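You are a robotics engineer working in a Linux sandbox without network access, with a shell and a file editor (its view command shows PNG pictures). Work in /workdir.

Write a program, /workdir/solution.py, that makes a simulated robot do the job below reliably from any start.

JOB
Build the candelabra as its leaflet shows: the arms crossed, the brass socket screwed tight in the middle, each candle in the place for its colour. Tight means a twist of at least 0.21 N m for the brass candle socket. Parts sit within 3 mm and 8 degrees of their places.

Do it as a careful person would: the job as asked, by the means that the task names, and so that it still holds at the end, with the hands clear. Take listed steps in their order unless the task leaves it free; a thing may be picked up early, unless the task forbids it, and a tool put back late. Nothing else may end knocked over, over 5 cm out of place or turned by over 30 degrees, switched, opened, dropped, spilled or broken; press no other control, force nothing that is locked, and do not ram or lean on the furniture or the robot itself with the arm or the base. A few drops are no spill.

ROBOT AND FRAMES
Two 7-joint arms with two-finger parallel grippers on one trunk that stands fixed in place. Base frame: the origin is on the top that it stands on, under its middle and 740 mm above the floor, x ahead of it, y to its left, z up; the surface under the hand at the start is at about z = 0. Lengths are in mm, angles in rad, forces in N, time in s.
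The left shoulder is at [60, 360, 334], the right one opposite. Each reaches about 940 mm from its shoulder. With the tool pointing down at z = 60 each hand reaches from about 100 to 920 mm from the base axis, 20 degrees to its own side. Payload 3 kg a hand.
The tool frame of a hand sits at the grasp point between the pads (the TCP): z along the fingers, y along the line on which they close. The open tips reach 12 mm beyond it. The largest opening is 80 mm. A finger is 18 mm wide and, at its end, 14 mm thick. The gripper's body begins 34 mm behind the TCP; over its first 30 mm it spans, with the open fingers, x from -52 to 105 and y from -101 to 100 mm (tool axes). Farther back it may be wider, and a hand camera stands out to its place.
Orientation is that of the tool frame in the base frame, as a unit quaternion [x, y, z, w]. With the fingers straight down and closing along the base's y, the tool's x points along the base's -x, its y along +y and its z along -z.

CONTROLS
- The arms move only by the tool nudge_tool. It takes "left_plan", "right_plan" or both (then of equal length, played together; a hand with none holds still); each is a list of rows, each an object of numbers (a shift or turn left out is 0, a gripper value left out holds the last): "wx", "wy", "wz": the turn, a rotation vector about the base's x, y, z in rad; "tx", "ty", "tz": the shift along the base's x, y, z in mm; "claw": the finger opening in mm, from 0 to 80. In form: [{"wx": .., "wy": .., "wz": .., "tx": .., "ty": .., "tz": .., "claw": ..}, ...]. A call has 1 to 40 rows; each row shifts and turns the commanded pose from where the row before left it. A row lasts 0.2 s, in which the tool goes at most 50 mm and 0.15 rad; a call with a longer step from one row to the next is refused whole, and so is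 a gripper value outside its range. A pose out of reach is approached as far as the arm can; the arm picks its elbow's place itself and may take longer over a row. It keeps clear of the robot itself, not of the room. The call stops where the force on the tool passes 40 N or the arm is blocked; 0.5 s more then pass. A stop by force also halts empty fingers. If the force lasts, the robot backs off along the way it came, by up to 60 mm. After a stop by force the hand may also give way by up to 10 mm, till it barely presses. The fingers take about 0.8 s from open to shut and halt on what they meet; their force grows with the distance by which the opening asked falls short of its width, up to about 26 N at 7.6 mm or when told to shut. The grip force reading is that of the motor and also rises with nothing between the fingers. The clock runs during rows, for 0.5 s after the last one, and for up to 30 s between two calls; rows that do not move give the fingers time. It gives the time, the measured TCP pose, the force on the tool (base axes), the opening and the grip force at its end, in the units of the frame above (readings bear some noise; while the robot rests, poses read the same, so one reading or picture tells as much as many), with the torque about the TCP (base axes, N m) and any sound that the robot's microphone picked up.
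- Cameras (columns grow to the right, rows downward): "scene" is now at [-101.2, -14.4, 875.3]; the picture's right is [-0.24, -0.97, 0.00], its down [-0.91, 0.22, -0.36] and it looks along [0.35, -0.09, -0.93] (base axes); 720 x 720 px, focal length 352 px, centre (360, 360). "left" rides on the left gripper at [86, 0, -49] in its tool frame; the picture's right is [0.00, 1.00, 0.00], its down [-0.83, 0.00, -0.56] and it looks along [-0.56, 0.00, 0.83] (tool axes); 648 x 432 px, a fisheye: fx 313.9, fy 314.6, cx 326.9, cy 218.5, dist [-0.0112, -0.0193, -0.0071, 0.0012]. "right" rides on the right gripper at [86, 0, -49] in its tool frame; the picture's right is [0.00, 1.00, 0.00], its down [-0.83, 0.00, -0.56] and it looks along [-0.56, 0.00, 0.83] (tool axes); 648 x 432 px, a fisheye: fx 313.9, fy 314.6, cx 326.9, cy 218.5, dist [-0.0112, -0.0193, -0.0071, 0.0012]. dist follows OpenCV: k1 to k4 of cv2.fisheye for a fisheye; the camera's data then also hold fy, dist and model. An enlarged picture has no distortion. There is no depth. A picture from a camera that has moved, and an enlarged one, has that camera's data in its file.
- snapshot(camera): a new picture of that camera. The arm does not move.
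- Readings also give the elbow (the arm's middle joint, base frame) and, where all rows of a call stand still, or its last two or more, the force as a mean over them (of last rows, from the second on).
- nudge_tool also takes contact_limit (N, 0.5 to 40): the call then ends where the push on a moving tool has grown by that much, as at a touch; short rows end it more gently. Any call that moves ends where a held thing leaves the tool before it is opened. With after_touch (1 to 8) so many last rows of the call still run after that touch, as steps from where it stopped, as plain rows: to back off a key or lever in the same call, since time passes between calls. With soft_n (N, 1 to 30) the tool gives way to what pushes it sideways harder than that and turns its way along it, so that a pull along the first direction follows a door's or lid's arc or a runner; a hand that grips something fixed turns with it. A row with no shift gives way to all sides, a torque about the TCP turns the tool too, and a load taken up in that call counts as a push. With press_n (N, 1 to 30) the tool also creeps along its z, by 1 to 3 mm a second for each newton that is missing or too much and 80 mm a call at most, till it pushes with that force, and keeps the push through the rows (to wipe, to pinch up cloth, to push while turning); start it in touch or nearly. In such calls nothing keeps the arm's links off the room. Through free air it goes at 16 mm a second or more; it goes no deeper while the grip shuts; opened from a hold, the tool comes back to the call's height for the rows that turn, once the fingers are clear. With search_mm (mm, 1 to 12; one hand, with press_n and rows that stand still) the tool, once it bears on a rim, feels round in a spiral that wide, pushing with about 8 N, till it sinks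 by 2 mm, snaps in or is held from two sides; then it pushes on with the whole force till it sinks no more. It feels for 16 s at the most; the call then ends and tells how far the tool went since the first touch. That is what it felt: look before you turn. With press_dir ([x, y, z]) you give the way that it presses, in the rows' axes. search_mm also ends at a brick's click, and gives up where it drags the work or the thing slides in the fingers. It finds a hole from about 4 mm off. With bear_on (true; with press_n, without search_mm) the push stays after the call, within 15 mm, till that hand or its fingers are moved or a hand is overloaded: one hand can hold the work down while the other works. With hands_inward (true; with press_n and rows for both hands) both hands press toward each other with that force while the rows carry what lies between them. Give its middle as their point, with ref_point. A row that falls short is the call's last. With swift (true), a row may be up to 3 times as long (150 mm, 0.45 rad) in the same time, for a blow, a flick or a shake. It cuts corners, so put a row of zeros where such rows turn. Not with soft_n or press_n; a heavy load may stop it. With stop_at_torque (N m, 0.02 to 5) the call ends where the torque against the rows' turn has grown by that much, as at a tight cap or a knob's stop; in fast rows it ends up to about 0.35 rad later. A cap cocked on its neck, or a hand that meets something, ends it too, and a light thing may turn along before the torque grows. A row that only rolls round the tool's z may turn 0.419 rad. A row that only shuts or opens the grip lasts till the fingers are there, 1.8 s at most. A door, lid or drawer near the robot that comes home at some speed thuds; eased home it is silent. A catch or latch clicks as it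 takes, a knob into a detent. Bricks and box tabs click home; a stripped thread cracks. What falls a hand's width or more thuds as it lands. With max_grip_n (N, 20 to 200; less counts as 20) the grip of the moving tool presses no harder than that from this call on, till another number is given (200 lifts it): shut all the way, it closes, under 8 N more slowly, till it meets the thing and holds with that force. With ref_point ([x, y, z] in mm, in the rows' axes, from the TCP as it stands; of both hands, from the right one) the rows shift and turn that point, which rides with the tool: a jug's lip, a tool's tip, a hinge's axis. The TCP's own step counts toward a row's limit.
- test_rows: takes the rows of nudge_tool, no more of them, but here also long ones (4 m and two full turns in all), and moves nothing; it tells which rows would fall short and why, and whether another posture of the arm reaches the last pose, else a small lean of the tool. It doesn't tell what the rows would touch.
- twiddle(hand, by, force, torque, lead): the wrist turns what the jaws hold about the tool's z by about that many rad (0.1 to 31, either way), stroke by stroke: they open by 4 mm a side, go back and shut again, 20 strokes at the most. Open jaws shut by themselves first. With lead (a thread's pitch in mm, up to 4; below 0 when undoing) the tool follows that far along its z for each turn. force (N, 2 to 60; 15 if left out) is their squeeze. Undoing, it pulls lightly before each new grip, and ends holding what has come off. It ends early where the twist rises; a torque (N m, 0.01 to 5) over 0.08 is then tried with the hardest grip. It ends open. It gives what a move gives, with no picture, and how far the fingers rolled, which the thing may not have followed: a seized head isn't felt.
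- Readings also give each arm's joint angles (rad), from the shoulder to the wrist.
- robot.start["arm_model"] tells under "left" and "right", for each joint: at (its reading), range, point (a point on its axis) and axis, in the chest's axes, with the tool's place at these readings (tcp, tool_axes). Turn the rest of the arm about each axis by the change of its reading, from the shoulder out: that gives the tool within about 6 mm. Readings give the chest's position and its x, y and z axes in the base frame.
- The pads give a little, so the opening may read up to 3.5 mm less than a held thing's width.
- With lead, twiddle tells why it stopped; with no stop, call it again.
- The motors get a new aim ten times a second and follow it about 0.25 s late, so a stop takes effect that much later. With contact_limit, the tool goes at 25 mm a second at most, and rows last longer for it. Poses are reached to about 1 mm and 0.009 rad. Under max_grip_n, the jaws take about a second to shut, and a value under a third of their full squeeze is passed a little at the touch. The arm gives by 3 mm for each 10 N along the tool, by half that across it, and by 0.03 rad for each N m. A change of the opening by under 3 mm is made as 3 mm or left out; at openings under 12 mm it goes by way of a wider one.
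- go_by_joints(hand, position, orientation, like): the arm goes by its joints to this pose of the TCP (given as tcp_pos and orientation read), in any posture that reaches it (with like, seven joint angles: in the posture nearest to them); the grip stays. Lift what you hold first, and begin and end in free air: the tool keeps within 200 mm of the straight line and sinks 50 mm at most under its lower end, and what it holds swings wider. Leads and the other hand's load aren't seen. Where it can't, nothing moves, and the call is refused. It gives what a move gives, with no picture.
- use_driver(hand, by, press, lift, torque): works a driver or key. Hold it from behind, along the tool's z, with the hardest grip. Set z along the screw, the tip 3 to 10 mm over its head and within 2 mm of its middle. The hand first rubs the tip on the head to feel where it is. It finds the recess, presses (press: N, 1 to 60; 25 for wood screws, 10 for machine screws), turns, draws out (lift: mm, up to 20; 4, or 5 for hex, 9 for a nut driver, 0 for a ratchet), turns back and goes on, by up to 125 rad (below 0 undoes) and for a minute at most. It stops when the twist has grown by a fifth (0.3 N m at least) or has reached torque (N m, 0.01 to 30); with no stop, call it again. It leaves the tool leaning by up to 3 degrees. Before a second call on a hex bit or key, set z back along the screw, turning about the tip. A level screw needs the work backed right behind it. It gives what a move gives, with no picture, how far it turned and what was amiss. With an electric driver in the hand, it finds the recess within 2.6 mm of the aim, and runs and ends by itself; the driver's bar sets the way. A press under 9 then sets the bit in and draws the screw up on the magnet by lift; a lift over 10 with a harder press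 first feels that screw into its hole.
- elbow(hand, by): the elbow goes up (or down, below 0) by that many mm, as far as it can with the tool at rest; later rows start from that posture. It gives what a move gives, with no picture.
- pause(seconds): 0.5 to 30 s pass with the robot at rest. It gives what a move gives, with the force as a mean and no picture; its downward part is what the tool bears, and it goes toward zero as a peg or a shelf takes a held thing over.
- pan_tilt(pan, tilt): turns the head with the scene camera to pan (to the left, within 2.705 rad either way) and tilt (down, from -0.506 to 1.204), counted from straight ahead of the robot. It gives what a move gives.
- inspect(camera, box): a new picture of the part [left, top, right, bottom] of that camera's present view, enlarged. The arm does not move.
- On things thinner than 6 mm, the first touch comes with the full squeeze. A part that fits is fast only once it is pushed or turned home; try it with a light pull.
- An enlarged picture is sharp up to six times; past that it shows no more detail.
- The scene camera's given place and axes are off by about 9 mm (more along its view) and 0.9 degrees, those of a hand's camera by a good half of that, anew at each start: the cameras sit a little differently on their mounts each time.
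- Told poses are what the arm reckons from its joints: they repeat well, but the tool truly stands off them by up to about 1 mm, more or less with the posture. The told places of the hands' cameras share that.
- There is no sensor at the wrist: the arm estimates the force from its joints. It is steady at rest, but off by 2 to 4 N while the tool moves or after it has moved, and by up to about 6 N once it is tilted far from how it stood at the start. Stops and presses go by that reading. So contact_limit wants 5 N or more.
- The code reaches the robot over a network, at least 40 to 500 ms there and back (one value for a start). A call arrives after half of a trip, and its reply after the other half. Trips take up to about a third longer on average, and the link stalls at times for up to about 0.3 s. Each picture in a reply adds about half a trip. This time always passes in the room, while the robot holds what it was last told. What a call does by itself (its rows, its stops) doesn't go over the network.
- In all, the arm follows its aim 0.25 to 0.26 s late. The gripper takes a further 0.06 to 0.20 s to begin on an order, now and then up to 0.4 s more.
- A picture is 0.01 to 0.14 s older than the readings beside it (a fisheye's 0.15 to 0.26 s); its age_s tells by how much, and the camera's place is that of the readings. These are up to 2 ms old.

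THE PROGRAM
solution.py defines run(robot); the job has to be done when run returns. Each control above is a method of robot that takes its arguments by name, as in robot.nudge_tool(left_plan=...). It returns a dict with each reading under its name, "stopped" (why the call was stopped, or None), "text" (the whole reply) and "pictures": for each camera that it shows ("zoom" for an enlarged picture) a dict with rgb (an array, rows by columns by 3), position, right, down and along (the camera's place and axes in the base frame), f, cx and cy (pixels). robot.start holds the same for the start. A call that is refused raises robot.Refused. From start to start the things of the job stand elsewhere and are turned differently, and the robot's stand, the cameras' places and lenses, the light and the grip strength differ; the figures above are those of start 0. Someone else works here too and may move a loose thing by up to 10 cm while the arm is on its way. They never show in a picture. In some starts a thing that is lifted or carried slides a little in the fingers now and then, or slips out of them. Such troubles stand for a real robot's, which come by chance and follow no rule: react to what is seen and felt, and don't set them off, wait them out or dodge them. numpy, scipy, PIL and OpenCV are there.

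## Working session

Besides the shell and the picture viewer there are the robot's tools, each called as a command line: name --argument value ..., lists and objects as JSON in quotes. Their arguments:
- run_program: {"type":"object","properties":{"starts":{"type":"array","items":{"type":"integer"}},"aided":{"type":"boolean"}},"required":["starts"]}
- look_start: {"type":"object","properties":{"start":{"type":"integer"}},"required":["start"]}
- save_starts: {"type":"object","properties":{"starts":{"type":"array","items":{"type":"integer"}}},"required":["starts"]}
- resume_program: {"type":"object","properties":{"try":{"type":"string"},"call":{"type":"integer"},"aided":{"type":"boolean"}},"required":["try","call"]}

Start 0 reads:
time: 0.0
left_tcp_pos: [522.3, 184.1, 339.6]
left_orientation: [0.0, 1.0, 0.0, 0.0]
left_ft_force: [0.0, 0.0, 0.0]
left_wrist_torque: [0.0, 0.0, 0.0]
left_finger_gap: 79.9
left_finger_force: 0.0
left_joint angles: [0.255, -0.162, 0.105, 2.236, 0.019, 1.068, 0.349]
left_elbow: [87.0, 343.9, 658.9]
right_tcp_pos: [592.5, -301.2, 293.1]
right_orientation: [0.0, 1.0, 0.0, 0.0]
right_ft_force: [0.0, 0.0, 0.0]
right_wrist_torque: [0.0, 0.0, 0.0]
right_finger_gap: 79.9
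right_finger_force: 0.0
right_joint angles: [0.077, 0.007, 0.033, 2.166, 0.0, 0.969, 0.11]
right_elbow: [144.0, -351.0, 649.0]
chest position: [0.2, -0.1, 334.1]
chest axes: [[1.0, 0.0, 0.0], [0.0, 1.0, 0.0], [0.0, 0.0, 1.0]]
head pan, tilt: [-0.241, 1.201]
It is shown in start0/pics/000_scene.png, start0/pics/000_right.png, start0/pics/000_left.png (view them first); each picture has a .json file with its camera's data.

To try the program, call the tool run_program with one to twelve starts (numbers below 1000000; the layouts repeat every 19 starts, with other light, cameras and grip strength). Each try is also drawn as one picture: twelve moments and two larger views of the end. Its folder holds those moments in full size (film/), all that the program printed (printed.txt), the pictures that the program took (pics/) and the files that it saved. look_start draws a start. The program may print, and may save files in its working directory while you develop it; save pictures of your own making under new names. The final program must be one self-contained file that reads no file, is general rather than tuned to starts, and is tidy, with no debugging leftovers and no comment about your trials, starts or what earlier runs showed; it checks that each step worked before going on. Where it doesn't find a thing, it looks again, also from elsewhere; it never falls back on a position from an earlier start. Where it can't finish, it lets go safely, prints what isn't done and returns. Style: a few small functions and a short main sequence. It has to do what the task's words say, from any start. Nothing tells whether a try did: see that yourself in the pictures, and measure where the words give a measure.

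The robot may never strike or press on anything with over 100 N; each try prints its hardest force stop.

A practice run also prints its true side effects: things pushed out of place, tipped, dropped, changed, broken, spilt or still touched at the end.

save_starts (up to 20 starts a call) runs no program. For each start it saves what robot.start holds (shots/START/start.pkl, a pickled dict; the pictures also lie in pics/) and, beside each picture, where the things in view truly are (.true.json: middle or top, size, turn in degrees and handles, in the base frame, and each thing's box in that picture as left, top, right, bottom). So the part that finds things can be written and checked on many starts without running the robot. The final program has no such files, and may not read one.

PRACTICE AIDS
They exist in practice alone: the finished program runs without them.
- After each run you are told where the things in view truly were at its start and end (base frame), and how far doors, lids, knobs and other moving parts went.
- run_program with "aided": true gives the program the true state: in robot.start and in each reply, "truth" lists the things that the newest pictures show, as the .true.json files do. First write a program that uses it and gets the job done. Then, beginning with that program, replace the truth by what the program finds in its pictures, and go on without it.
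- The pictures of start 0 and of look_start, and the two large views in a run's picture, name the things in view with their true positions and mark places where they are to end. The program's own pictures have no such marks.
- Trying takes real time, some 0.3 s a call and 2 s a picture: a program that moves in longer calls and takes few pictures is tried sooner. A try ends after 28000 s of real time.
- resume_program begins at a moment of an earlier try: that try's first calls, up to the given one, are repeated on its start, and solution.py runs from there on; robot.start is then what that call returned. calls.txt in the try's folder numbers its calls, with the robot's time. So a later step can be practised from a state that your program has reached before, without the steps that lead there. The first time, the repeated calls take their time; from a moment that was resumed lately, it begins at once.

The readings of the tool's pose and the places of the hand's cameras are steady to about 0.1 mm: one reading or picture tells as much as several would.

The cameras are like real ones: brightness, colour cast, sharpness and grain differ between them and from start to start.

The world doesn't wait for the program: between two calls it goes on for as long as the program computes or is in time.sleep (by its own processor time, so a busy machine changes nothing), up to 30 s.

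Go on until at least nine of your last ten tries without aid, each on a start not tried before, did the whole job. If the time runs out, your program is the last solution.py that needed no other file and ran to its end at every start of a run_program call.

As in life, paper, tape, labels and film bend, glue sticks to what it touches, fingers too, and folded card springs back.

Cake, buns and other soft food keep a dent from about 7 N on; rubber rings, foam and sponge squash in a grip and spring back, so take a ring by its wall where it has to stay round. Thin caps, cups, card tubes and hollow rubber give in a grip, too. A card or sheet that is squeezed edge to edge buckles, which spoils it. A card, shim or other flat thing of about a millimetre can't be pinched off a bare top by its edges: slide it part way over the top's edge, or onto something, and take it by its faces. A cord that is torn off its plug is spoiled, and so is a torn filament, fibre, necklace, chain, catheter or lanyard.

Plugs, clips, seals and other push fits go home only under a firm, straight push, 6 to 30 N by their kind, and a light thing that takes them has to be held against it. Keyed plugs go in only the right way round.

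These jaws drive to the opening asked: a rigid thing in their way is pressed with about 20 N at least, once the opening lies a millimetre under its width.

```bash
cd /workdir; ls -laR . | head -50; cat start0/pics/*.json; nproc; free -g; python3 -V; pip list 2>/dev/null | head -80
```

```text
.:
total 16
drwxr-xr-x  4 agent agent 4096 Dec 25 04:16 .
drwxr-xr-x 22 root  root  4096 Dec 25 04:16 ..
drwxr-xr-x  2 agent agent 4096 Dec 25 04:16 pics
drwxr-xr-x  3 agent agent 4096 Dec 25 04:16 start0

./pics:
total 8
drwxr-xr-x 2 agent agent 4096 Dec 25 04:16 .
drwxr-xr-x 4 agent agent 4096 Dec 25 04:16 ..

./start0:
total 12
drwxr-xr-x 3 agent agent 4096 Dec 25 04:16 .
drwxr-xr-x 4 agent agent 4096 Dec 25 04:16 ..
drwxr-xr-x 2 agent agent 4096 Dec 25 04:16 pics

./start0/pics:
total 1484
drwxr-xr-x 2 agent agent   4096 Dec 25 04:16 .
drwxr-xr-x 3 agent agent   4096 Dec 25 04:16 ..
-rw-r--r-- 1 agent agent    271 Jan  1  1970 000_left.json
-rw-r--r-- 1 agent agent 351170 Jan  1  1970 000_left.png
-rw-r--r-- 1 agent agent    271 Jan  1  1970 000_right.json
-rw-r--r-- 1 agent agent 450398 Jan  1  1970 000_right.png
-rw-r--r-- 1 agent agent    196 Jan  1  1970 000_scene.json
-rw-r--r-- 1 agent agent 695362 Jan  1  1970 000_scene.png
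{"position": [436.1, 184.4, 389.3], "right": [-0.0012, 1.0, -0.0002], "down": [0.8268, 0.0011, 0.5624], "along": [0.5624, 0.0005, -0.8268], "f": 313.9, "cx": 326.9, "cy": 218.5, "fy": 314.6, "dist": [-0.0112, -0.0193, -0.0071, 0.0012], "model": "fisheye", "age_s": 0.237}{"position": [507.1, -300.6, 343.1], "right": [-0.0011, 1.0, -0.0002], "down": [0.8267, 0.001, 0.5627], "along": [0.5627, 0.0005, -0.8267], "f": 313.9, "cx": 326.9, "cy": 218.5, "fy": 314.6, "dist": [-0.0112, -0.0193, -0.0071, 0.0012], "model": "fisheye", "age_s": 0.236}{"position": [-101.2, -14.4, 875.3], "right": [-0.2384, -0.9712, 0.0], "down": [-0.9052, 0.2222, -0.3624], "along": [0.3519, -0.0864, -0.932], "f": 351.8, "cx": 360.0, "cy": 360.0, "age_s": 0.026}2
               total        used        free      shared  buff/cache   available
Mem:               3           0           3           0           0           3
Swap:              0           0           0
Python 3.13.15
```

View /workdir/start0/pics/000_scene.png

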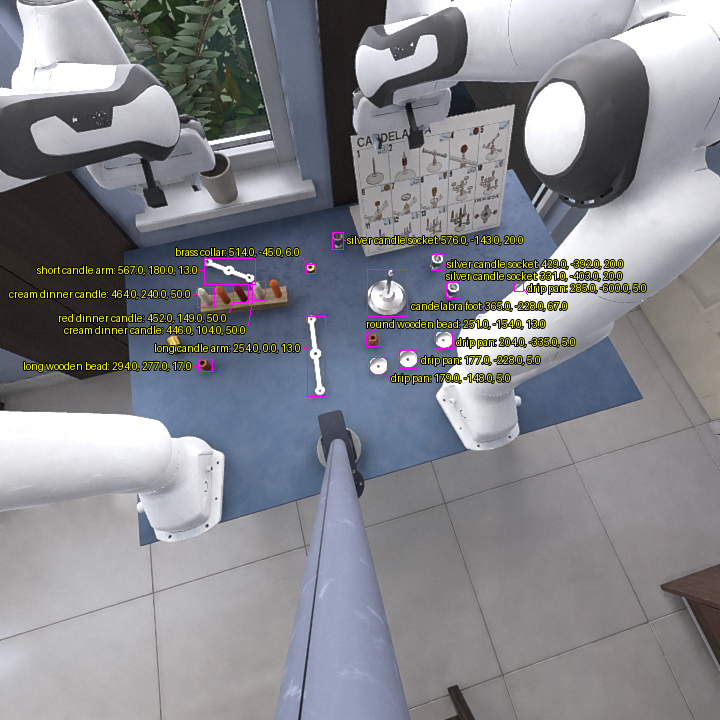

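View /workdir/start0/pics/000_left.png

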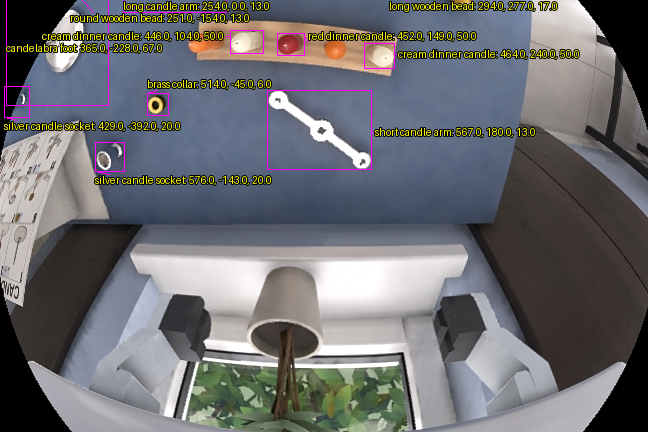

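View /workdir/start0/pics/000_right.png

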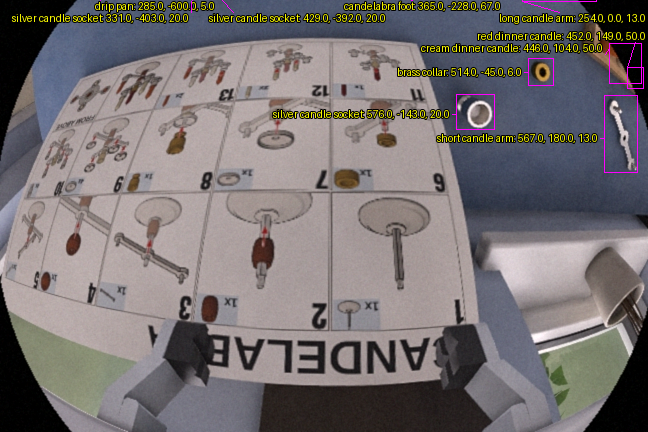

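save_starts --starts '[0,1,2,3,4,5,6,7,8,9,10,11,12,13,14,15,16,17,18]'

```text
shots/0: start.pkl, pics/000_scene.true.json, pics/000_right.true.json, pics/000_left.true.json
shots/1: start.pkl, pics/000_scene.true.json, pics/000_right.true.json, pics/000_left.true.json
shots/2: start.pkl, pics/000_scene.true.json, pics/000_right.true.json, pics/000_left.true.json
shots/3: start.pkl, pics/000_scene.true.json, pics/000_right.true.json, pics/000_left.true.json
shots/4: start.pkl, pics/000_scene.true.json, pics/000_right.true.json, pics/000_left.true.json
shots/5: start.pkl, pics/000_scene.true.json, pics/000_right.true.json, pics/000_left.true.json
shots/6: start.pkl, pics/000_scene.true.json, pics/000_right.true.json, pics/000_left.true.json
shots/7: start.pkl, pics/000_scene.true.json, pics/000_right.true.json, pics/000_left.true.json
shots/8: start.pkl, pics/000_scene.true.json, pics/000_right.true.json, pics/000_left.true.json
shots/9: start.pkl, pics/000_scene.true.json, pics/000_right.true.json, pics/000_left.true.json
shots/10: start.pkl, pics/000_scene.true.json, pics/000_right.true.json, pics/000_left.true.json
shots/11: start.pkl, pics/000_scene.true.json, pics/000_right.true.json, pics/000_left.true.json
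shots/12: start.pkl, pics/000_scene.true.json, pics/000_right.true.json, pics/000_left.true.json
shots/13: start.pkl, pics/000_scene.true.json, pics/000_right.true.json, pics/000_left.true.json
shots/14: start.pkl, pics/000_scene.true.json, pics/000_right.true.json, pics/000_left.true.json
shots/15: start.pkl, pics/000_scene.true.json, pics/000_right.true.json, pics/000_left.true.json
shots/16: start.pkl, pics/000_scene.true.json, pics/000_right.true.json, pics/000_left.true.json
shots/17: start.pkl, pics/000_scene.true.json, pics/000_right.true.json, pics/000_left.true.json
shots/18: start.pkl, pics/000_scene.true.json, pics/000_right.true.json, pics/000_left.true.json
```

```bash
cd /workdir; ls -R shots | head -30; python3 -c "
import numpy, scipy, cv2, PIL; print(numpy.__version__, scipy.__version__, cv2.__version__, PIL.__version__)"; python3 -c "import matplotlib"; python3 -c "import sklearn"; python3 -c "import torch"; which gcc g++ cc clang
```

```text
shots:
0
1
10
11
12
13
14
15
16
17
18
2
3
4
5
6
7
8
9

shots/0:
pics
start.pkl

shots/0/pics:
000_left.json
000_left.png
000_left.true.json
000_right.json
2.3.5 1.16.1 4.12.0 12.3.0Traceback (most recent call last):
  File "<string>", line 1, in <module>
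    import matplotlib
ModuleNotFoundError: No module named 'matplotlib'
Traceback (most recent call last):
  File "<string>", line 1, in <module>
    import sklearn
ModuleNotFoundError: No module named 'sklearn'
Traceback (most recent call last):
  File "<string>", line 1, in <module>
    import torch
ModuleNotFoundError: No module named 'torch'
which: no gcc in (/usr/local/sbin:/usr/local/bin:/usr/sbin:/usr/bin:/sbin:/bin)
which: no g++ in (/usr/local/sbin:/usr/local/bin:/usr/sbin:/usr/bin:/sbin:/bin)
which: no cc in (/usr/local/sbin:/usr/local/bin:/usr/sbin:/usr/bin:/sbin:/bin)
which: no clang in (/usr/local/sbin:/usr/local/bin:/usr/sbin:/usr/bin:/sbin:/bin)
```

```bash
cd /workdir; python3 - <<'E'
import pickle, json
s=pickle.load(open('shots/0/start.pkl','rb'))
for k,v in s.items():
    if k=='pictures':
        for c,p in v.items(): print(c,{a:(b if a!='rgb' else (b.shape,b.dtype)) for a,b in p.items()})
    else: print(k,':',v)
t=json.load(open('shots/0/pics/000_scene.true.json'))
print(json.dumps(t)[:6000])
E
```

```text
stopped : None
text : time: 0.0
left_tcp_pos: [522.3, 184.1, 339.6]
left_orientation: [0.0, 1.0, 0.0, 0.0]
left_ft_force: [0.0, 0.0, 0.0]
left_wrist_torque: [0.0, 0.0, 0.0]
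left_finger_gap: 79.9
left_finger_force: 0.0
left_joint angles: [0.255, -0.162, 0.105, 2.236, 0.019, 1.068, 0.349]
left_elbow: [87.0, 343.9, 658.9]
right_tcp_pos: [592.5, -301.2, 293.1]
right_orientation: [0.0, 1.0, 0.0, 0.0]
right_ft_force: [0.0, 0.0, 0.0]
right_wrist_torque: [0.0, 0.0, 0.0]
right_finger_gap: 79.9
right_finger_force: 0.0
right_joint angles: [0.077, 0.007, 0.033, 2.166, 0.0, 0.969, 0.11]
right_elbow: [144.0, -351.0, 649.0]
chest position: [0.2, -0.1, 334.1]
chest axes: [[1.0, 0.0, 0.0], [0.0, 1.0, 0.0], [0.0, 0.0, 1.0]]
head pan, tilt: [-0.241, 1.201]
time : 0.0
left_tcp_pos : [522.3, 184.1, 339.6]
left_orientation : [0.0, 1.0, 0.0, 0.0]
left_ft_force : [0.0, 0.0, 0.0]
left_wrist_torque : [0.0, 0.0, 0.0]
left_finger_gap : 79.9
left_finger_force : 0.0
left_joint angles : [0.255, -0.162, 0.105, 2.236, 0.019, 1.068, 0.349]
left_elbow : [87.0, 343.9, 658.9]
right_tcp_pos : [592.5, -301.2, 293.1]
right_orientation : [0.0, 1.0, 0.0, 0.0]
right_ft_force : [0.0, 0.0, 0.0]
right_wrist_torque : [0.0, 0.0, 0.0]
right_finger_gap : 79.9
right_finger_force : 0.0
right_joint angles : [0.077, 0.007, 0.033, 2.166, 0.0, 0.969, 0.11]
right_elbow : [144.0, -351.0, 649.0]
chest position : [0.2, -0.1, 334.1]
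chest axes : [[1.0, 0.0, 0.0], [0.0, 1.0, 0.0], [0.0, 0.0, 1.0]]
head pan, tilt : [-0.241, 1.201]
scene {'position': array([-101.2,  -14.4,  875.3]), 'right': array([-0.2384, -0.9712,  0.    ]), 'down': array([-0.9052,  0.2222, -0.3624]), 'along': array([ 0.3519, -0.0864, -0.932 ]), 'f': 351.8, 'cx': 360.0, 'cy': 360.0, 'age_s': 0.026, 'rgb': ((720, 720, 3), dtype('uint8'))}
right {'position': array([ 507.1, -300.6,  343.1]), 'right': array([-1.1e-03,  1.0e+00, -2.0e-04]), 'down': array([0.8267, 0.001 , 0.5627]), 'along': array([ 5.627e-01,  5.000e-04, -8.267e-01]), 'f': 313.9, 'cx': 326.9, 'cy': 218.5, 'fy': 314.6, 'dist': array([-0.0112, -0.0193, -0.0071,  0.0012]), 'model': 'fisheye', 'age_s': 0.236, 'rgb': ((432, 648, 3), dtype('uint8'))}
left {'position': array([436.1, 184.4, 389.3]), 'right': array([-1.2e-03,  1.0e+00, -2.0e-04]), 'down': array([0.8268, 0.0011, 0.5624]), 'along': array([ 5.624e-01,  5.000e-04, -8.268e-01]), 'f': 313.9, 'cx': 326.9, 'cy': 218.5, 'fy': 314.6, 'dist': array([-0.0112, -0.0193, -0.0071,  0.0012]), 'model': 'fisheye', 'age_s': 0.237, 'rgb': ((432, 648, 3), dtype('uint8'))}
arm_model : {'left': {'at': [0.25517, -0.16301, 0.1042, 2.23542, 0.01937, 1.06832, 0.34854], 'range': [[-2.86234, 2.86234], [-1.72788, 1.72788], [-2.86234, 2.86234], [0.10472, 3.03687], [-2.86234, 2.86234], [-0.57596, 3.12414], [-3.64774, 2.07694]], 'point': [[60.0, 360.0, 0.0], [60.0, 360.0, 0.0], [10.4, 373.0, 311.8], [86.5, 344.2, 325.2], [439.6, 214.1, 212.6], [439.6, 214.1, 212.6], [522.3, 184.0, 105.6]], 'axis': [[0.0, 0.0, -1.0], [0.2524, 0.9676, 0.0], [0.1571, -0.041, -0.9867], [0.3504, 0.9365, 0.0169], [-0.8237, 0.2995, 0.4814], [0.3417, 0.9398, 0.0], [-0.0001, 0.0001, 1.0]], 'slides': [False, False, False, False, False, False, False], 'tcp': [522.3, 184.0, 5.6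], 'tool_axes': [[-1.0, 0.0002, -0.0001], [0.0002, 1.0, -0.0001], [0.0001, -0.0001, -1.0]]}, 'right': {'at': [0.07627, 0.00646, 0.03368, 2.16648, -0.00035, 0.96813, 0.11013], 'range': [[-2.86234, 2.86234], [-1.72788, 1.72788], [-2.86234, 2.86234], [0.10472, 3.03687], [-2.86234, 2.86234], [-0.57596, 3.12414], [-3.64774, 2.07694]], 'point': [[60.0, -360.0, 0.0], [60.0, -360.0, 0.0], [62.0, -359.8, 316.0], [144.0, -350.8, 315.5], [505.0, -310.9, 166.0], [505.0, -310.9, 166.0], [592.6, -301.2, 59.1]], 'axis': [[0.0, 0.0, 1.0], [-0.0762, 0.9971, 0.0], [0.0064, 0.0005, 1.0], [-0.1097, 0.994, 0.0002], [0.8192, 0.0906, -0.5663], [-0.1099, 0.9939, -0.0001], [0.0006, 0.0, -1.0]], 'slides': [False, False, False, False, False, False, False], 'tcp': [592.6, -301.2, -40.9], 'tool_axes': [[-1.0, 0.0, -0.0006], [0.0, 1.0, 0.0], [0.0006, 0.0, -1.0]]}}
{"time_s": 0.0, "things": [{"name": "candelabra foot", "centre": [365.0, -228.0, 67.0], "size": [110.0, 110.0, 134.0], "yaw": -72.0, "tilt": 0, "foot_top_z": [0.0, 134.0], "box": [367, 269, 407, 316]}, {"name": "long wooden bead", "centre": [294.0, 277.0, 17.0], "size": [26.0, 26.0, 34.0], "yaw": -40.0, "tilt": 0, "foot_top_z": [0.0, 34.0], "box": [198, 359, 212, 371]}, {"name": "long candle arm", "centre": [254.0, 0.0, 13.0], "size": [224.0, 27.0, 25.0], "yaw": -6.0, "tilt": 0, "foot_top_z": [0.0, 25.0], "box": [307, 316, 325, 396]}, {"name": "round wooden bead", "centre": [251.0, -154.0, 13.0], "size": [33.0, 33.0, 26.0], "yaw": 72.0, "tilt": 0, "foot_top_z": [0.0, 26.0], "box": [366, 333, 379, 346]}, {"name": "short candle arm", "centre": [567.0, 180.0, 13.0], "size": [160.0, 27.0, 25.0], "yaw": -128.0, "tilt": 0, "foot_top_z": [0.0, 25.0], "box": [204, 258, 255, 284]}, {"name": "brass collar", "centre": [514.0, -45.0, 6.0], "size": [24.0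, 24.0, 12.0], "yaw": -167.0, "tilt": 0, "foot_top_z": [0.0, 12.0], "box": [306, 264, 315, 273]}, {"name": "drip pan", "centre": [179.0, -148.0, 5.0], "size": [46.0, 46.0, 9.0], "yaw": 23.0, "tilt": 0, "foot_top_z": [0.0, 9.0], "box": [369, 357, 387, 375]}, {"name": "drip pan", "centre": [204.0, -335.0, 5.0], "size": [46.0, 46.0, 9.0], "yaw": 81.0, "tilt": 0, "foot_top_z": [0.0, 9.0], "box": [435, 331, 452, 348]}, {"name": "silver candle socket", "centre": [576.0, -143.0, 20.0], "size": [28.0, 27.0, 40.0], "yaw": 11.0, "tilt": 0, "foot_top_z": [0.0, 40.0], "box": [332, 232, 343, 249]}, {"name": "drip pan", "centre": [285.0, -600.0, 5.0], "size": [46.0, 46.0, 9.0], "yaw": 72.0, "tilt": 0, "foot_top_z": [0.0, 9.0], "box": [514, 283, 523, 291]}, {"name": "silver candle socket", "centre": [429.0, -392.0, 20.0], "size": [28.0, 27.0, 40.0], "yaw": -42.0, "tilt": 0, "foot_top_z": [0.0, 40.0], "box": [431, 254, 443, 270]}, {"name": "silver candle socket", "centre": [331.0, -403.0, 20.0], "size": [28.0, 27.0, 40.0], "yaw": 121.0, "tilt": 0, "foot_top_z": [0.0, 40.0], "box": [446, 282, 459, 298]}, {"name": "drip pan", "centre": [177.0, -228.0, 5.0], "size": [46.0, 46.0, 9.0], "yaw": -89.0, "tilt": 0, "foot_top_z": [0.0, 9.0], "box": [399, 350, 417, 368]}, {"name": "red dinner candle", "centre": [452.0, 149.0, 50.0], "size": [21.0, 21.0, 90.0], "yaw": -97.0, "tilt": 0, "foot_top_z": [5.0, 95.0], "box": [233, 284, 248, 302]}, {"name": "cream dinner candle", "centre": [464.0, 240.0, 50.0], "size": [21.0, 21.0, 90.0], "yaw": -97.0, "tilt": 0, "foot_top_z": [5.0, 95.0], "box": [197, 287, 214, 307]}, {"name": "cream dinner candle", "centre": [446.0, 104.0, 50.0], "size": [21.0, 21.0, 90.0], "yaw": -97.0, "tilt": 0, "foot_top_z": [5.0, 95.0], "box": [252, 281, 265, 300]}]}
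```

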